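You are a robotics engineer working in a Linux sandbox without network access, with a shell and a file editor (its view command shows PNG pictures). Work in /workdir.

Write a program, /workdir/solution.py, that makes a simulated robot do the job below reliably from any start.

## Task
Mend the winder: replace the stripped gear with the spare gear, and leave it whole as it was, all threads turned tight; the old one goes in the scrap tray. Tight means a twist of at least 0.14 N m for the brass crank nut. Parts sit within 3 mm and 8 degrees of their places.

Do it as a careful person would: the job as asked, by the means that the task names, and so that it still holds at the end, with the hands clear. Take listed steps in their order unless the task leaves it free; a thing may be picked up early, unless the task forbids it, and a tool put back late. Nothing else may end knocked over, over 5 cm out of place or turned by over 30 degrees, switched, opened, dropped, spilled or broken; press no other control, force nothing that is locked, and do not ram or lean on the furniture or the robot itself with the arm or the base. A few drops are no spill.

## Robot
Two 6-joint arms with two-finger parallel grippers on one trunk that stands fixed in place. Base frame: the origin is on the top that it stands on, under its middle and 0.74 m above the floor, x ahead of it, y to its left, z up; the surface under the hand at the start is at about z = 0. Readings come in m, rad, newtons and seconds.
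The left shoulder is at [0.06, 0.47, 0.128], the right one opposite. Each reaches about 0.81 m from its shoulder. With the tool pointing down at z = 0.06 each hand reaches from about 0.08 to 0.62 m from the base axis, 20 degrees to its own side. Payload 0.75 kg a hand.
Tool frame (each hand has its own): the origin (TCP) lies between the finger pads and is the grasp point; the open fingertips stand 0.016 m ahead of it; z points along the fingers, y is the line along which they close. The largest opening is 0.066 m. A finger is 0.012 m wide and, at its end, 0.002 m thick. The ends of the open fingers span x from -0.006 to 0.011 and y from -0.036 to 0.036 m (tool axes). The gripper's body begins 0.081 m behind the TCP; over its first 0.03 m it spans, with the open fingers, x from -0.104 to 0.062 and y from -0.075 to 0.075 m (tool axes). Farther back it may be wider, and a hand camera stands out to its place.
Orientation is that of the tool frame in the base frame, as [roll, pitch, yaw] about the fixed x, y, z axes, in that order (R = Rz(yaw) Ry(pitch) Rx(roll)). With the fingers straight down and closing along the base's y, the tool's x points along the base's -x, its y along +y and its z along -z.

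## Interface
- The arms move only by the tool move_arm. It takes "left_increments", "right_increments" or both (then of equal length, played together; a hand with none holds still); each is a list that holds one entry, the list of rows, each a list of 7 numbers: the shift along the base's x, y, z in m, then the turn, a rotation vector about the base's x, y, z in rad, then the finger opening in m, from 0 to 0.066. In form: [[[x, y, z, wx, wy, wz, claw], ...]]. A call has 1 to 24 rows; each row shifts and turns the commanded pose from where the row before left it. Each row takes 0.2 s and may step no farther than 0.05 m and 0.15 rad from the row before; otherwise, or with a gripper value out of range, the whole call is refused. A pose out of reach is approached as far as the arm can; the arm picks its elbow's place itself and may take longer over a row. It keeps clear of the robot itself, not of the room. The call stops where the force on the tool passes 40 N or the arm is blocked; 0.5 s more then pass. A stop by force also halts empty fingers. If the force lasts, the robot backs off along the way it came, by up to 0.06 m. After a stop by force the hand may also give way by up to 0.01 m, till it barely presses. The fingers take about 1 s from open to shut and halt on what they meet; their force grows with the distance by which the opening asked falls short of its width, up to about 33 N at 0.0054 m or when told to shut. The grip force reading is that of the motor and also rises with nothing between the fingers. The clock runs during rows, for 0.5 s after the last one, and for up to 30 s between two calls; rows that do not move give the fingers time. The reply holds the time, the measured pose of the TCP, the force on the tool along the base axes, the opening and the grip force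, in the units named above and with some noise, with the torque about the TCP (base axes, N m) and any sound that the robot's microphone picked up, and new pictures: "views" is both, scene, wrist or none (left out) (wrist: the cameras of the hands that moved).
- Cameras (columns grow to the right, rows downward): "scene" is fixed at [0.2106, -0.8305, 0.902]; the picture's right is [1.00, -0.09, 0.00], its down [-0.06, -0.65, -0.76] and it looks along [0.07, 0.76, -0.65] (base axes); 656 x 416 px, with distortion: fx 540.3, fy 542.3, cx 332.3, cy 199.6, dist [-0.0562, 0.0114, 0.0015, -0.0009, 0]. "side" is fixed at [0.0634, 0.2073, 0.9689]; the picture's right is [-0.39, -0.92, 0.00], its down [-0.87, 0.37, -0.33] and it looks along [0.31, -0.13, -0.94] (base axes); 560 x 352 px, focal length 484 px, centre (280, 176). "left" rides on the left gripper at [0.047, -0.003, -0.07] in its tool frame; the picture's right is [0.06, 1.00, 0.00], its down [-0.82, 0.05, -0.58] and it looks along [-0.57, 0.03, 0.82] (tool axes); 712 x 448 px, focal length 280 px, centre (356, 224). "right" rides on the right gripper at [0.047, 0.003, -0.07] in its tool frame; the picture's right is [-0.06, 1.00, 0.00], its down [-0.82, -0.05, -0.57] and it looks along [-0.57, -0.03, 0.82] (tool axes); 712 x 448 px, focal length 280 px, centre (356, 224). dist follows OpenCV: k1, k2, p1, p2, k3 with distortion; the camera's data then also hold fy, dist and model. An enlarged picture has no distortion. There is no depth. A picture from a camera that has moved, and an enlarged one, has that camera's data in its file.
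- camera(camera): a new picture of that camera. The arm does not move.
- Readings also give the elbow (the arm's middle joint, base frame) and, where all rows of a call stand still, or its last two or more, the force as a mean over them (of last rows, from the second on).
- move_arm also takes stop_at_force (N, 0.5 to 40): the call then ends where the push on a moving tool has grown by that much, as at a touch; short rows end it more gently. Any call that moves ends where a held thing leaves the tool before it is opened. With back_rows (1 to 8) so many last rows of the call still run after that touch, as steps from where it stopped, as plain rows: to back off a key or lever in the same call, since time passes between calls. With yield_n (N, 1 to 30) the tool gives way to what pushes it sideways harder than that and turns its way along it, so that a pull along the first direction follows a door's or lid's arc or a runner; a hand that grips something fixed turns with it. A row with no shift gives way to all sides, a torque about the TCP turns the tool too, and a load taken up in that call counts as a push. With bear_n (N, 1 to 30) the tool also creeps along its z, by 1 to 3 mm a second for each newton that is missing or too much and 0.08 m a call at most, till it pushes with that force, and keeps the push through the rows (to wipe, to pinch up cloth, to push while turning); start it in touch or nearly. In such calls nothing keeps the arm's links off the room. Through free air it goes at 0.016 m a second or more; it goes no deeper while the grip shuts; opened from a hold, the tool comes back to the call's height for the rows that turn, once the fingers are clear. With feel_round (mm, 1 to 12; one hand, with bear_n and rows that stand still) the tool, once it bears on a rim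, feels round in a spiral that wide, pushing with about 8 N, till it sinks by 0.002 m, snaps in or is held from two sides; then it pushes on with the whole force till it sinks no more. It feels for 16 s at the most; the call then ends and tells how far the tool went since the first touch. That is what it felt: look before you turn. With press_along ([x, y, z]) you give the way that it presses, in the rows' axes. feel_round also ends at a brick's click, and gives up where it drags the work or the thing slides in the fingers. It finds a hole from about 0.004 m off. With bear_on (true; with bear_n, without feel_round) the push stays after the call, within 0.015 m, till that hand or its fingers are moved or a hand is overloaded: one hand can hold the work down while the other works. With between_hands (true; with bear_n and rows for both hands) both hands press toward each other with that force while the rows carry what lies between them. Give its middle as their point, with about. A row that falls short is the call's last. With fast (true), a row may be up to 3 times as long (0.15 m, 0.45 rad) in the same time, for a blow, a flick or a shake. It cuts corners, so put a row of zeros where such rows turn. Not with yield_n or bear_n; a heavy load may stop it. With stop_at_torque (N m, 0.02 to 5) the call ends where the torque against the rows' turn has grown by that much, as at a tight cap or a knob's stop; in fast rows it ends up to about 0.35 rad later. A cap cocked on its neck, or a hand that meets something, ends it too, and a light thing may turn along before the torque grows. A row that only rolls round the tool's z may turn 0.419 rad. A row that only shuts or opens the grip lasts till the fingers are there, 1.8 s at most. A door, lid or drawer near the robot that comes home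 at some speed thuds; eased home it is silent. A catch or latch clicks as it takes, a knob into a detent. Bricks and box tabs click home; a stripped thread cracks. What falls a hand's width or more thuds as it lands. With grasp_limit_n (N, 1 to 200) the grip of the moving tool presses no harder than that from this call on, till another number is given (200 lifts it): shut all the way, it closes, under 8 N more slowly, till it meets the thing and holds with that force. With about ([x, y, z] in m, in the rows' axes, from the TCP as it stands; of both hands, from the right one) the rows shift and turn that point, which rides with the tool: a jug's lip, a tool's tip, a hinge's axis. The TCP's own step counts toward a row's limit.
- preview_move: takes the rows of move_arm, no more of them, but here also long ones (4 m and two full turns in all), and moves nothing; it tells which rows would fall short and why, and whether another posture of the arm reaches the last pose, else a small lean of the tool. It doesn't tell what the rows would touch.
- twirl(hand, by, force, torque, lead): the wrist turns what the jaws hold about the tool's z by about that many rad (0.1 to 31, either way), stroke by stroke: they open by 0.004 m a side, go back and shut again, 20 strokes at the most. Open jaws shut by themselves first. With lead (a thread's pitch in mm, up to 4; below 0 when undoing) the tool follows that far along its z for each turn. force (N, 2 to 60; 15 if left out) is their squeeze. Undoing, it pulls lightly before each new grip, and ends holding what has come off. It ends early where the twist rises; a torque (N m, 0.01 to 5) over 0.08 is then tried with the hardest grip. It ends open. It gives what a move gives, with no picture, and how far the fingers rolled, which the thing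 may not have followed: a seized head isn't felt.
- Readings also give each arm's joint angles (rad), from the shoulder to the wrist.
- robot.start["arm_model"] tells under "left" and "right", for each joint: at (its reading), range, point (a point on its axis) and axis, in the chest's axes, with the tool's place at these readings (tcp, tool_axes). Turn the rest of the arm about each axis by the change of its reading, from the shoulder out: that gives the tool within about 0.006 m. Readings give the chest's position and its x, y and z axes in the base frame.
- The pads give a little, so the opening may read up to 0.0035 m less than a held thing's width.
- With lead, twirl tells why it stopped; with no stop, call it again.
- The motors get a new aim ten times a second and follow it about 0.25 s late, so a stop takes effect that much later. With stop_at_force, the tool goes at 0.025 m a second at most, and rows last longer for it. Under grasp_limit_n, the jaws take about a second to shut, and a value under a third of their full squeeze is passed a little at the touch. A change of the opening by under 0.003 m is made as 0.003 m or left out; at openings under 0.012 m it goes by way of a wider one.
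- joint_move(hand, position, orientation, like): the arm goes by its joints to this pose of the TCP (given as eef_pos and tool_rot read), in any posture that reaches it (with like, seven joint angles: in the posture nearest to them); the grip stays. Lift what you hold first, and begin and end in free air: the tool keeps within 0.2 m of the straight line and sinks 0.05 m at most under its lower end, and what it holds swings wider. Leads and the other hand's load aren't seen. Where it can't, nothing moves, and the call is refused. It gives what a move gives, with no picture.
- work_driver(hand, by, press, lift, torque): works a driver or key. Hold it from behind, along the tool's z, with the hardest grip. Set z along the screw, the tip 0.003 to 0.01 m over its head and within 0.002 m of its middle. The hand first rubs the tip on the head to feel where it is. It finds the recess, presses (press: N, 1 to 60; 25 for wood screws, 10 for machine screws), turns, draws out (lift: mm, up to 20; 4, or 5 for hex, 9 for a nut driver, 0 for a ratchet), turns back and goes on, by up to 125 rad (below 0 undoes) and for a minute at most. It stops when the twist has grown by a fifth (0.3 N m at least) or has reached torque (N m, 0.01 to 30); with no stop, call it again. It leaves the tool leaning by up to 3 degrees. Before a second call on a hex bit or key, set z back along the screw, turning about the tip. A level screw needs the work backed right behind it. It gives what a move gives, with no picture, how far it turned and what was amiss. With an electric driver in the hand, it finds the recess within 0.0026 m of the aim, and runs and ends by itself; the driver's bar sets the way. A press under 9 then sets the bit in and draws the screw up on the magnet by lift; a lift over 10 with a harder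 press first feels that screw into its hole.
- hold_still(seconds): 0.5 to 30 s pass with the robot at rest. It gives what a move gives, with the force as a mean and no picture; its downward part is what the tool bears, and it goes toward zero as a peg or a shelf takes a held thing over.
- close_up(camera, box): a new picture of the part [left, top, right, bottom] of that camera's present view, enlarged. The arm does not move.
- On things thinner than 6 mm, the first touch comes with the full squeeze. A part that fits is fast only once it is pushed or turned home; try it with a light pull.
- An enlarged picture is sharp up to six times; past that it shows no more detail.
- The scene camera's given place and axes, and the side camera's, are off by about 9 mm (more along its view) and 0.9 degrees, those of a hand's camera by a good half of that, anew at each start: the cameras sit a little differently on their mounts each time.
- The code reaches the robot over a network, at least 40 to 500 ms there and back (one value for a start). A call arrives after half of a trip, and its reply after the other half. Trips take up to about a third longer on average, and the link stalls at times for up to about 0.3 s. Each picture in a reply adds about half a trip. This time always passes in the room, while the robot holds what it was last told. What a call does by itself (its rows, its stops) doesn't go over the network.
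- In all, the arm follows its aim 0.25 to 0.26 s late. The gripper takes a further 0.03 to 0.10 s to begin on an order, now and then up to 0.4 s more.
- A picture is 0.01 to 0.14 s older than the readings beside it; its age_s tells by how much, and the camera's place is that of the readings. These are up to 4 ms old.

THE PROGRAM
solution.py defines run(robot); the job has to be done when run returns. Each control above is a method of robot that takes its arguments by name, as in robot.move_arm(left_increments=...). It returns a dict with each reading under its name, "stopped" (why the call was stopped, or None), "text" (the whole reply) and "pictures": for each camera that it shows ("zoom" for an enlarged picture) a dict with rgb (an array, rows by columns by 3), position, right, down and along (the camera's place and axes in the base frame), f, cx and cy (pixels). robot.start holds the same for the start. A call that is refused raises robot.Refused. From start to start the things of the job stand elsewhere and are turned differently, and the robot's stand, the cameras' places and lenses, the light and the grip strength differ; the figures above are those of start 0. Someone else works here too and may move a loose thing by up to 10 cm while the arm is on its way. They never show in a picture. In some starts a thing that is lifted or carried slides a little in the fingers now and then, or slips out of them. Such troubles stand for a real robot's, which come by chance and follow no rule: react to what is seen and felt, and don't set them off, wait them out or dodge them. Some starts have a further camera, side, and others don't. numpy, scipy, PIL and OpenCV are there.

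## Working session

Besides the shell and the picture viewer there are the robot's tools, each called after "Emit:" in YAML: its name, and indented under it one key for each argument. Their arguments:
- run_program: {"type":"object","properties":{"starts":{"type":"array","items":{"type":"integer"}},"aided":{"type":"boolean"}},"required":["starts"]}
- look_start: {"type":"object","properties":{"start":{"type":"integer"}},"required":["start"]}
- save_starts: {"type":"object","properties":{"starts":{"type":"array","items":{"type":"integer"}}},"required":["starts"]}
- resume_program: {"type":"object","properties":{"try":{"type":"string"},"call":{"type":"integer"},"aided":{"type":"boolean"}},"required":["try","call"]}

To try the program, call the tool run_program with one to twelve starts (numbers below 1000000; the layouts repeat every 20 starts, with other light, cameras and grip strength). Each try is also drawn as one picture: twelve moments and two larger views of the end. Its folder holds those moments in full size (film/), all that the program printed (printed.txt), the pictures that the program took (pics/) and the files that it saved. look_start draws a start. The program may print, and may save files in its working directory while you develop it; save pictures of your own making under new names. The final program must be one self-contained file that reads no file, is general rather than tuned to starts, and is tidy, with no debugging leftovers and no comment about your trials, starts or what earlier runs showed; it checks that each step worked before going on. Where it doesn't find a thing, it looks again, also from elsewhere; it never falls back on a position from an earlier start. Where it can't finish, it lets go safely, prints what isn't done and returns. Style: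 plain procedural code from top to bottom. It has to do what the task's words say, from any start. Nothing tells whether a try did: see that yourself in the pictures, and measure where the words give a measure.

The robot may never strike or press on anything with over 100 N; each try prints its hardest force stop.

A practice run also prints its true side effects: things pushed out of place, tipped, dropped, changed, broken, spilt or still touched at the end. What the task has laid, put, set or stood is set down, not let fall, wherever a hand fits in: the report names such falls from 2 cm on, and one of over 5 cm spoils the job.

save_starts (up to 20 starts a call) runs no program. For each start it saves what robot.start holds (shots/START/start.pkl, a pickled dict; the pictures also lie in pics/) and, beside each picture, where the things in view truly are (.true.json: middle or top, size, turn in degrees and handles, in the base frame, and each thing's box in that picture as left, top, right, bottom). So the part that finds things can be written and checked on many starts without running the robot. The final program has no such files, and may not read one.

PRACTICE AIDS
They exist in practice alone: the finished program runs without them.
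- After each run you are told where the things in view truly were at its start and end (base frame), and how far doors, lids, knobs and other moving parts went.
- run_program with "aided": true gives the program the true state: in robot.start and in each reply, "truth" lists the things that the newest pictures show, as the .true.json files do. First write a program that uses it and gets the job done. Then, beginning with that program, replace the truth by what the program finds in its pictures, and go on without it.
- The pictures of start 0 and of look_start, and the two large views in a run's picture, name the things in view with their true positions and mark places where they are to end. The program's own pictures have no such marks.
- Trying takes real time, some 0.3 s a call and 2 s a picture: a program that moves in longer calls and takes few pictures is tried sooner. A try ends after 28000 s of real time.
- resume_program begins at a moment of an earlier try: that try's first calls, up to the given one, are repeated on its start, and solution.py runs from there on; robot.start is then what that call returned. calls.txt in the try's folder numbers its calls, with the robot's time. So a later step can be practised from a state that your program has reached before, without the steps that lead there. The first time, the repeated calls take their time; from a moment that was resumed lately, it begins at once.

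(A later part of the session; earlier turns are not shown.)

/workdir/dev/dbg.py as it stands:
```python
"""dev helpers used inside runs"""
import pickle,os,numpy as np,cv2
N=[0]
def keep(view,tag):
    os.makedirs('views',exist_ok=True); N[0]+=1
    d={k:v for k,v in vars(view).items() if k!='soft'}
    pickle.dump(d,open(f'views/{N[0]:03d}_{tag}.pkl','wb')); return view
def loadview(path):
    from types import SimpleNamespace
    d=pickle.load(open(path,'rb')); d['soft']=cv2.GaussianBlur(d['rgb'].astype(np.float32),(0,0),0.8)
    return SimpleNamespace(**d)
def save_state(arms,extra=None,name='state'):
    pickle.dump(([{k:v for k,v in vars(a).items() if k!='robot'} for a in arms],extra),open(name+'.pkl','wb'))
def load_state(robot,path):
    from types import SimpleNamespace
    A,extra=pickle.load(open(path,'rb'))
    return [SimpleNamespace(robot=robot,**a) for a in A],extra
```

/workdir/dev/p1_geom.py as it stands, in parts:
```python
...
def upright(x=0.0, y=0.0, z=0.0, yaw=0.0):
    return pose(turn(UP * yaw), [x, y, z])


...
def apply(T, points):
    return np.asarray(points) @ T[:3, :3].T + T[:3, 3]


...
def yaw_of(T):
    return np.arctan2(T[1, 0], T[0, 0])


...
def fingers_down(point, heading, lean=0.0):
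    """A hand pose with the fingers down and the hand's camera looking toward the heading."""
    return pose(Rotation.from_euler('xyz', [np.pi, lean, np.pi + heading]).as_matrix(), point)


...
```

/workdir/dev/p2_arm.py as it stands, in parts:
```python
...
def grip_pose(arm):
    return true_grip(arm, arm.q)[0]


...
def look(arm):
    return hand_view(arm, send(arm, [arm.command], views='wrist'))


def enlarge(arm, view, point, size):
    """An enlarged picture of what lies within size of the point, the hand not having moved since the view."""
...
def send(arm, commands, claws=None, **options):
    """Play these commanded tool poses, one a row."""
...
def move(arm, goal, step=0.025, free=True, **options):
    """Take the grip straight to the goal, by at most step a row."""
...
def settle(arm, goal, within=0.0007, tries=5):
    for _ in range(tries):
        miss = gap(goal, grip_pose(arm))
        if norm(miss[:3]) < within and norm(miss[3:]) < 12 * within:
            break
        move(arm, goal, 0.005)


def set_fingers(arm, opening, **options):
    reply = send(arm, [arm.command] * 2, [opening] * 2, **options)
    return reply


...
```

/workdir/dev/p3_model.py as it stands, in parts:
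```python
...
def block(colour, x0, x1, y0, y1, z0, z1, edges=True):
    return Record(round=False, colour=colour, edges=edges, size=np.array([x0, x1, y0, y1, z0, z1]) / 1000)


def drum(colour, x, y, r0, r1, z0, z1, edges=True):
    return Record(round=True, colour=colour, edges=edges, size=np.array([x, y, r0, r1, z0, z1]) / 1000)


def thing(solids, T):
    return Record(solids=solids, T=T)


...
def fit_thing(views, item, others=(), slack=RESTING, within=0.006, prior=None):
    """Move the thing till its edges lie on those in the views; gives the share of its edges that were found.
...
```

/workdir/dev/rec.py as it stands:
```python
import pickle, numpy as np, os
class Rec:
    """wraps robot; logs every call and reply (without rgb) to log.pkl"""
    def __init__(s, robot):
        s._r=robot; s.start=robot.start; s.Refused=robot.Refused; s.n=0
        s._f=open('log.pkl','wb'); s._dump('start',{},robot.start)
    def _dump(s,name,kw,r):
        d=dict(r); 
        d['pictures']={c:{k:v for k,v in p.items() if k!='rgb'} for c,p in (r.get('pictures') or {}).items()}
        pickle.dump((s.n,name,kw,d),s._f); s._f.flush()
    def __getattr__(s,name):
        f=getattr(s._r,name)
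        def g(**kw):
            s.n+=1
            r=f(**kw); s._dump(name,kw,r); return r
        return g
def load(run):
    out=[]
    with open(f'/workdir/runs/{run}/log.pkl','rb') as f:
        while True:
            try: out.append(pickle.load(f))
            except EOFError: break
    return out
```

View /workdir/tmp/m1.png

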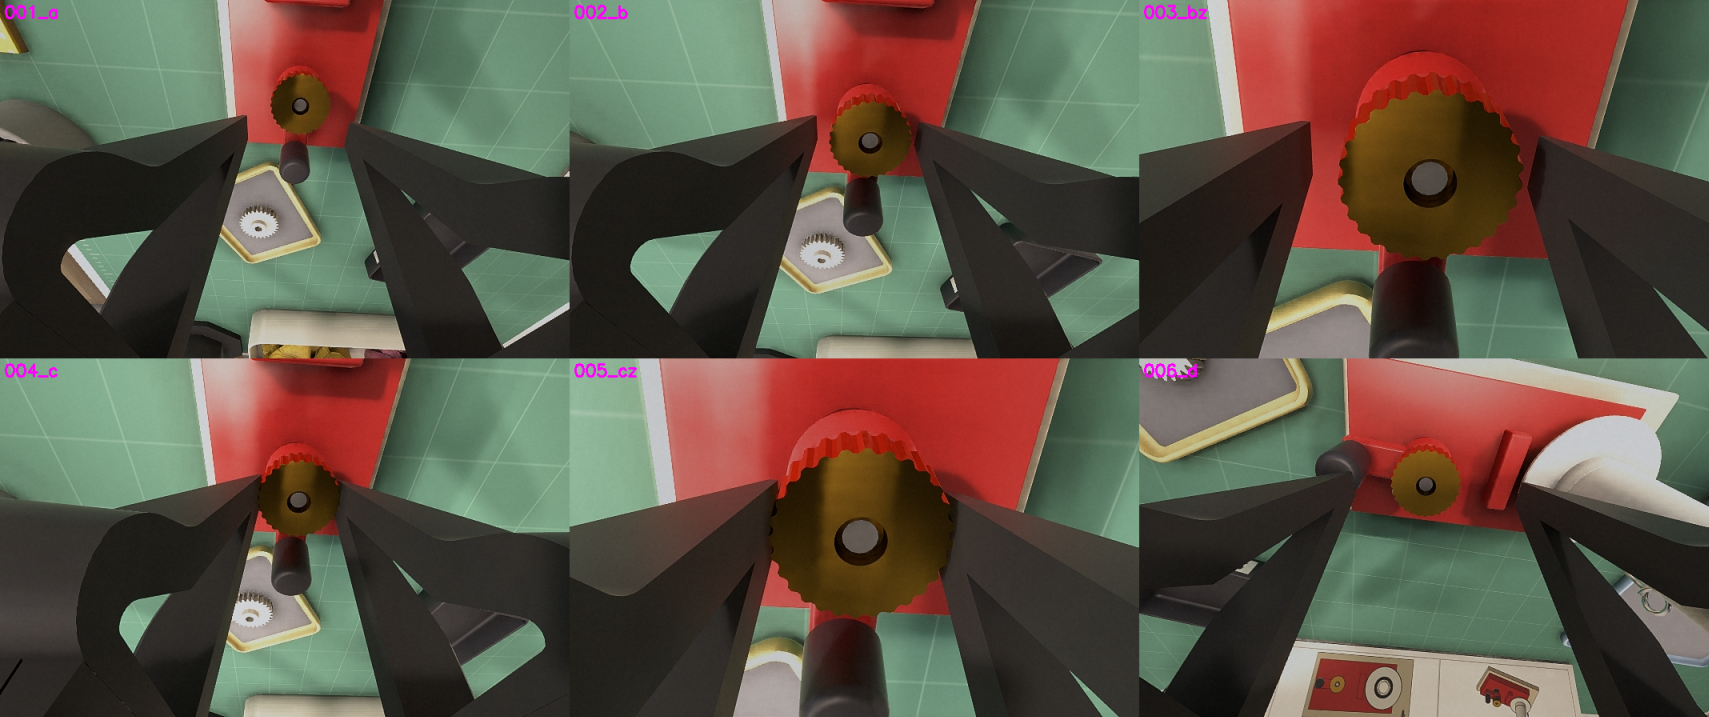

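```bash
cd /workdir
cat > dev/shapes0.py <<'E'
from p3_model import *
base=[block('wood',-101.7,101.7,-54.9,54.9,4,14)]
cover=[block('red',-65.9,93.9,-42.95,42.95,16,36.4),block('red',-5.3,6.7,-21.5,21.5,36.4,50)]
cone=[drum('white',0,0,38,38,52.5,54.5),drum('white',0,0,19.5,19.5,54.5,63),drum('white',0,0,19.5,13.8,63,141.4),drum('shade',0,0,9.9,9.9,141.4,141.5)]
crank=[drum('red',0,0,13.5,13.5,52.7,68),block('red',10,40,-8,8,52.7,61.5),drum('black',33.5,0,9.2,9.2,66.5,89),drum('black',33.5,0,5,5,61.5,66.5)]
nut=[drum('brass',0,0,14.5,14.5,72.3,82.4),drum('hole',0,0,4.2,4.2,82.4,82.5)]
E
cat > solution.py <<'E'
import sys; sys.path.insert(0,'/workdir/dev')
from shapes0 import *
from rec import Rec
from dbg import *
np.set_printoptions(precision=1,suppress=True,linewidth=200)
def run(robot):
    robot=Rec(robot)
    arms,W=load_state(robot,'/workdir/runs/009_start14/s1.pkl'); L,R=arms
    def G(p,hd,lean=0): return fingers_down(apply(W,p),yaw_of(W)+hd,lean)@upright(0.0033)
    def rel(): return gap(inv(W)@grip_pose(L)@upright(-0.0033),upright())[:3]*1000
    set_fingers(L,0.037)
    move(L,G([0.05,0,0.0735],0),0.005); settle(L,G([0.05,0,0.0735],0),tries=2); print(rel())
    def roll(a,claw,n=None,**o):
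        n=n or int(abs(a)/0.14)+1
        return send(L,[L.command@upright(yaw=-a*(i+1)/n) for i in range(n)]+[L.command@upright(yaw=-a)],[claw]*(n+1),**o)
    roll(-0.8,0.037)
    for k in range(14):
        r=send(L,[L.command]*2,[0,0],grasp_limit_n=20); w=L.opening; a=rel(); q=L.q[5]
        r=roll(1.6,0); b=rel(); m=r['left_moment']; dq=L.q[5]-q
        set_fingers(L,0.037); roll(-0.8,0.037)
        v=keep(look(L),'s'); z=keep(enlarge(L,v,apply(W,[.05,0,.08]),0.022),'sz')
        B=thing(base+cover,W); sb=fit_thing([v],B,[thing(crank,W@upright(0.05)),thing(nut,W@upright(0.05))]); W=B.T
        N=thing(nut,W@upright(0.05)); sn=fit_thing([z],N,[thing(crank,W@upright(0.05)),B],slack=[2e-4,2e-4,0.01,1e-3,1e-3,1e-3],within=0.003)
        print(k,robot.n,w,a,b,round(dq,2),m,r['stopped'],r.get('sound'),'W',W[:2,3]*1000,round(np.degrees(yaw_of(W)),2),round(sb,2),'nut',(inv(W)@N.T)[:3,3]*1000,round(sn,2))
        save_state(arms,W,f's{robot.n}')
        roll(-0.8,0.037)
E
```

```text
(no output)
```

Emit:
resume_program:
  try: "009_start14"
  call: 124

```text
start 14: the program ran to its end; ended at 308 s after 103 calls; force stops 0; side effects: none; picture: runs/010_start14/film.png
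truly, at the start (base frame, m): wool winder base middle [0.24, 0.133, 0.05], turned -90.0 degrees; large black gear middle [0.24, 0.083, 0.042], turned -90.0 degrees; spare gear middle [0.208, -0.076, 0.013], turned -61.0 degrees; red gear cover middle [0.24, 0.119, 0.033], turned -90.0 degrees; white winding cone middle [0.24, 0.177, 0.097], turned -90.0 degrees; red crank middle [0.24, 0.067, 0.071], turned -90.0 degrees; brass crank nut middle [0.24, 0.083, 0.076], turned -90.0 degrees; winder scrap top [0.415, -0.106, 0.004], turned -105.0 degrees; yellow t-shirt middle [0.3, -0.43, 0.04], its own corners (two of the hem, then the upper outer ends) [[0.287, -0.46, 0.012], [0.296, -0.402, 0.007], [0.271, -0.344, 0.006], [0.354, -0.48, 0.006]], the middle of its top edge [0.304, -0.387, 0.051], 17% lying open; cream sewing basket middle [0.402, -0.422, 0.028], turned -90.0 degrees; pink t-shirt middle [0.503, -0.425, 0.037], its own corners (two of the hem, then the upper outer ends) [[0.459, -0.426, 0.006], [0.504, -0.439, 0.006], [0.553, -0.503, 0.006], [0.495, -0.322, 0.009]], the middle of its top edge [0.553, -0.396, 0.007], 20% lying open; blue tray middle [0.314, 0.448, 0.007], turned -95.0 degrees; wool winder leaflet middle [0.607, 0.155, 0.133], turned -90.0 degrees
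truly, at the end (base frame, m): wool winder base middle [0.24, 0.132, 0.05], turned -90.0 degrees; large black gear middle [0.24, 0.082, 0.042], turned -90.0 degrees; spare gear middle [0.208, -0.076, 0.013], turned -61.0 degrees; red gear cover middle [0.24, 0.118, 0.033], turned -90.0 degrees; white winding cone middle [0.24, 0.176, 0.097], turned -90.0 degrees; red crank middle [0.24, 0.067, 0.071], turned -91.0 degrees; brass crank nut middle [0.24, 0.082, 0.076], turned -90.0 degrees; winder scrap top [0.415, -0.106, 0.004], turned -105.0 degrees; yellow spares tray middle [0.208, -0.076, 0.007], turned -61.0 degrees; yellow corner tile middle [0.01, 0.11, 0.012], turned -91.0 degrees; scrap tray middle [0.415, -0.106, 0.013], turned -105.0 degrees; yellow t-shirt middle [0.3, -0.43, 0.04], its own corners (two of the hem, then the upper outer ends) [[0.287, -0.46, 0.012], [0.296, -0.402, 0.007], [0.271, -0.344, 0.006], [0.354, -0.48, 0.006]], the middle of its top edge [0.304, -0.387, 0.051], 17% lying open; cream sewing basket middle [0.402, -0.422, 0.028], turned -90.0 degrees; wool winder leaflet middle [0.607, 0.155, 0.133], turned -90.0 degrees; pink t-shirt middle [0.503, -0.425, 0.037], its own corners (two of the hem, then the upper outer ends) [[0.459, -0.426, 0.006], [0.504, -0.439, 0.006], [0.553, -0.503, 0.006], [0.495, -0.322, 0.009]], the middle of its top edge [0.553, -0.396, 0.007], 20% lying open; blue tray middle [0.314, 0.448, 0.007], turned -95.0 degrees
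[51.9 -0.7 73.6]
0 11 0.0286 [51.9 -1.5 78.9] [52.2  3.5 79.4] 1.59 [0.4, 0.14, -0.28] None None W [241.5 130.2] -90.2 0.99 nut [50.  -0.   0.1] 0.47
1 18 0.0078 [52.1 -0.7 83. ] [54.5  1.  83.3] 1.6 [0.04, 0.02, -0.04] None None W [241.7 130. ] -90.13 0.99 nut [50.   0.   0.3] 0.43
2 25 0.0 [52.4 -0.8 84.5] [54.3  0.2 83.2] 1.61 [-0.05, 0.03, 0.01] None None W [241.7 130.1] -90.15 0.99 nut [50.   0.1  0.2] 0.43
3 32 0.0002 [52.4 -0.4 86.3] [53.9  0.2 83.7] 1.6 [0.26, 0.16, 0.0] None None W [241.7 130.1] -90.13 0.99 nut [50.  -0.   0.4] 0.48
4 39 0.0 [52.8 -0.5 86.8] [55.   0.  84.6] 1.6 [0.29, 0.23, -0.01] None None W [241.7 130. ] -90.16 0.99 nut [50.   0.   0.1] 0.46
5 46 0.0004 [52.8 -0.4 87.3] [55.   1.2 85.1] 1.6 [0.32, 0.24, 0.0] None None W [241.7 130. ] -90.13 0.99 nut [50.1 -0.   0. ] 0.47
6 53 0.0 [52.2 -0.1 87.8] [54.6  0.9 84.9] 1.6 [0.4, 0.13, -0.03] None None W [241.7 130. ] -90.18 0.99 nut [50.  -0.   0.2] 0.47
7 60 0.0 [53.7 -0.6 87.7] [54.8  0.4 85.5] 1.6 [0.16, 0.1, -0.04] None None W [241.7 130.1] -90.16 0.99 nut [50.   0.   0.1] 0.44
8 67 0.0 [53.1 -0.3 88.4] [53.7  1.3 85.9] 1.6 [0.27, 0.15, -0.01] None None W [241.7 130. ] -90.17 0.99 nut [50.   0.   0.1] 0.49
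9 74 0.0002 [52.8 -0.2 88. ] [54.2  0.4 85.3] 1.61 [-0.01, 0.07, -0.02] None None W [241.6 130. ] -90.17 0.99 nut [50.   0.   0.2] 0.48
10 81 0.0 [52.9 -0.7 88.4] [54.8  0.9 86.6] 1.6 [-0.12, -0.08, -0.06] None None W [241.7 130.1] -90.17 0.99 nut [50.   0.   0.1] 0.49
11 88 0.0 [52.4 -0.2 88.1] [54.9  0.9 86.8] 1.61 [0.37, 0.24, -0.02] None None W [241.7 130. ] -90.16 0.99 nut [50.  -0.   0.2] 0.46
12 95 0.0 [53.6 -0.7 88.4] [54.9  1.  87.2] 1.6 [0.25, 0.07, -0.04] None None W [241.7 130.1] -90.14 0.99 nut [50.   0.   0.2] 0.47
13 102 0.0 [53.4 -0.2 88.5] [55.  -0.1 86. ] 1.6 [-0.12, 0.01, -0.04] None None W [241.7 130. ] -90.18 0.99 nut [50.   0.   0.3] 0.5
```

```bash
cd /workdir && ls -la . dev runs && cat solution.py
```

```text
.:
total 40
drwxr-xr-x  8 agent agent 4096 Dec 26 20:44 .
drwxr-xr-x 22 root  root  4096 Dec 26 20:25 ..
drwxr-xr-x  3 agent agent 4096 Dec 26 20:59 dev
drwxr-xr-x  2 agent agent 4096 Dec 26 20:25 pics
drwxr-xr-x 11 agent agent 4096 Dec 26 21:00 runs
drwxr-xr-x 22 agent agent 4096 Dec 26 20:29 shots
-rw-r--r--  1 agent agent 1582 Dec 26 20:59 solution.py
drwxr-xr-x  3 agent agent 4096 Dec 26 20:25 start0
drwxr-xr-x  2 agent agent 4096 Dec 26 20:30 tmp

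dev:
total 108
drwxr-xr-x 3 agent agent  4096 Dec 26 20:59 .
drwxr-xr-x 8 agent agent  4096 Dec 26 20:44 ..
drwxr-xr-x 2 agent agent  4096 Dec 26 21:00 __pycache__
-rw-r--r-- 1 agent agent   948 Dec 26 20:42 an1.py
-rw-r--r-- 1 agent agent   932 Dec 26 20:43 an2.py
-rw-r--r-- 1 agent agent  1536 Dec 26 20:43 an3.py
-rw-r--r-- 1 agent agent  2895 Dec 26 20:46 an4.py
-rw-r--r-- 1 agent agent   631 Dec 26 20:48 an5.py
-rw-r--r-- 1 agent agent   897 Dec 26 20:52 an6.py
-rw-r--r-- 1 agent agent  2320 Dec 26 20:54 an7.py
-rw-r--r-- 1 agent agent   789 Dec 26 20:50 dbg.py
-rw-r--r-- 1 agent agent  4304 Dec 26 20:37 grid.py
-rw-r--r-- 1 agent agent  1158 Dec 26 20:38 kin.py
-rw-r--r-- 1 agent agent 13202 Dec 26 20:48 p1_geom.py
-rw-r--r-- 1 agent agent 10385 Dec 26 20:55 p2_arm.py
-rw-r--r-- 1 agent agent  7594 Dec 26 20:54 p3_model.py
-rw-r--r-- 1 agent agent   861 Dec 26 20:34 rec.py
-rw-r--r-- 1 agent agent   546 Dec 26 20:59 shapes0.py
-rw-r--r-- 1 agent agent  3331 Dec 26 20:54 util.py
-rw-r--r-- 1 agent agent   352 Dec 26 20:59 vw.py

runs:
total 44
drwxr-xr-x 11 agent agent 4096 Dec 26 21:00 .
drwxr-xr-x  8 agent agent 4096 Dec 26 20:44 ..
drwxr-xr-x  3 agent agent 4096 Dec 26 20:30 002_start7
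drwxr-xr-x  4 agent agent 4096 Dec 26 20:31 003_start7
drwxr-xr-x  4 agent agent 4096 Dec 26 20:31 004_start7
drwxr-xr-x  4 agent agent 4096 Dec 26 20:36 005_start0
drwxr-xr-x  4 agent agent 4096 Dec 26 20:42 006_start0
drwxr-xr-x  4 agent agent 4096 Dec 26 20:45 007_start2
drwxr-xr-x  5 agent agent 4096 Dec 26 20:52 008_start14
drwxr-xr-x  5 agent agent 4096 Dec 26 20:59 009_start14
drwxr-xr-x  5 agent agent 4096 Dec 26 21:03 010_start14
import sys; sys.path.insert(0,'/workdir/dev')
from shapes0 import *
from rec import Rec
from dbg import *
np.set_printoptions(precision=1,suppress=True,linewidth=200)
def run(robot):
    robot=Rec(robot)
    arms,W=load_state(robot,'/workdir/runs/009_start14/s1.pkl'); L,R=arms
    def G(p,hd,lean=0): return fingers_down(apply(W,p),yaw_of(W)+hd,lean)@upright(0.0033)
    def rel(): return gap(inv(W)@grip_pose(L)@upright(-0.0033),upright())[:3]*1000
    set_fingers(L,0.037)
    move(L,G([0.05,0,0.0735],0),0.005); settle(L,G([0.05,0,0.0735],0),tries=2); print(rel())
    def roll(a,claw,n=None,**o):
        n=n or int(abs(a)/0.14)+1
        return send(L,[L.command@upright(yaw=-a*(i+1)/n) for i in range(n)]+[L.command@upright(yaw=-a)],[claw]*(n+1),**o)
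    roll(-0.8,0.037)
    for k in range(14):
        r=send(L,[L.command]*2,[0,0],grasp_limit_n=20); w=L.opening; a=rel(); q=L.q[5]
        r=roll(1.6,0); b=rel(); m=r['left_moment']; dq=L.q[5]-q
        set_fingers(L,0.037); roll(-0.8,0.037)
        v=keep(look(L),'s'); z=keep(enlarge(L,v,apply(W,[.05,0,.08]),0.022),'sz')
        B=thing(base+cover,W); sb=fit_thing([v],B,[thing(crank,W@upright(0.05)),thing(nut,W@upright(0.05))]); W=B.T
        N=thing(nut,W@upright(0.05)); sn=fit_thing([z],N,[thing(crank,W@upright(0.05)),B],slack=[2e-4,2e-4,0.01,1e-3,1e-3,1e-3],within=0.003)
        print(k,robot.n,w,a,b,round(dq,2),m,r['stopped'],r.get('sound'),'W',W[:2,3]*1000,round(np.degrees(yaw_of(W)),2),round(sb,2),'nut',(inv(W)@N.T)[:3,3]*1000,round(sn,2))
        save_state(arms,W,f's{robot.n}')
        roll(-0.8,0.037)
```

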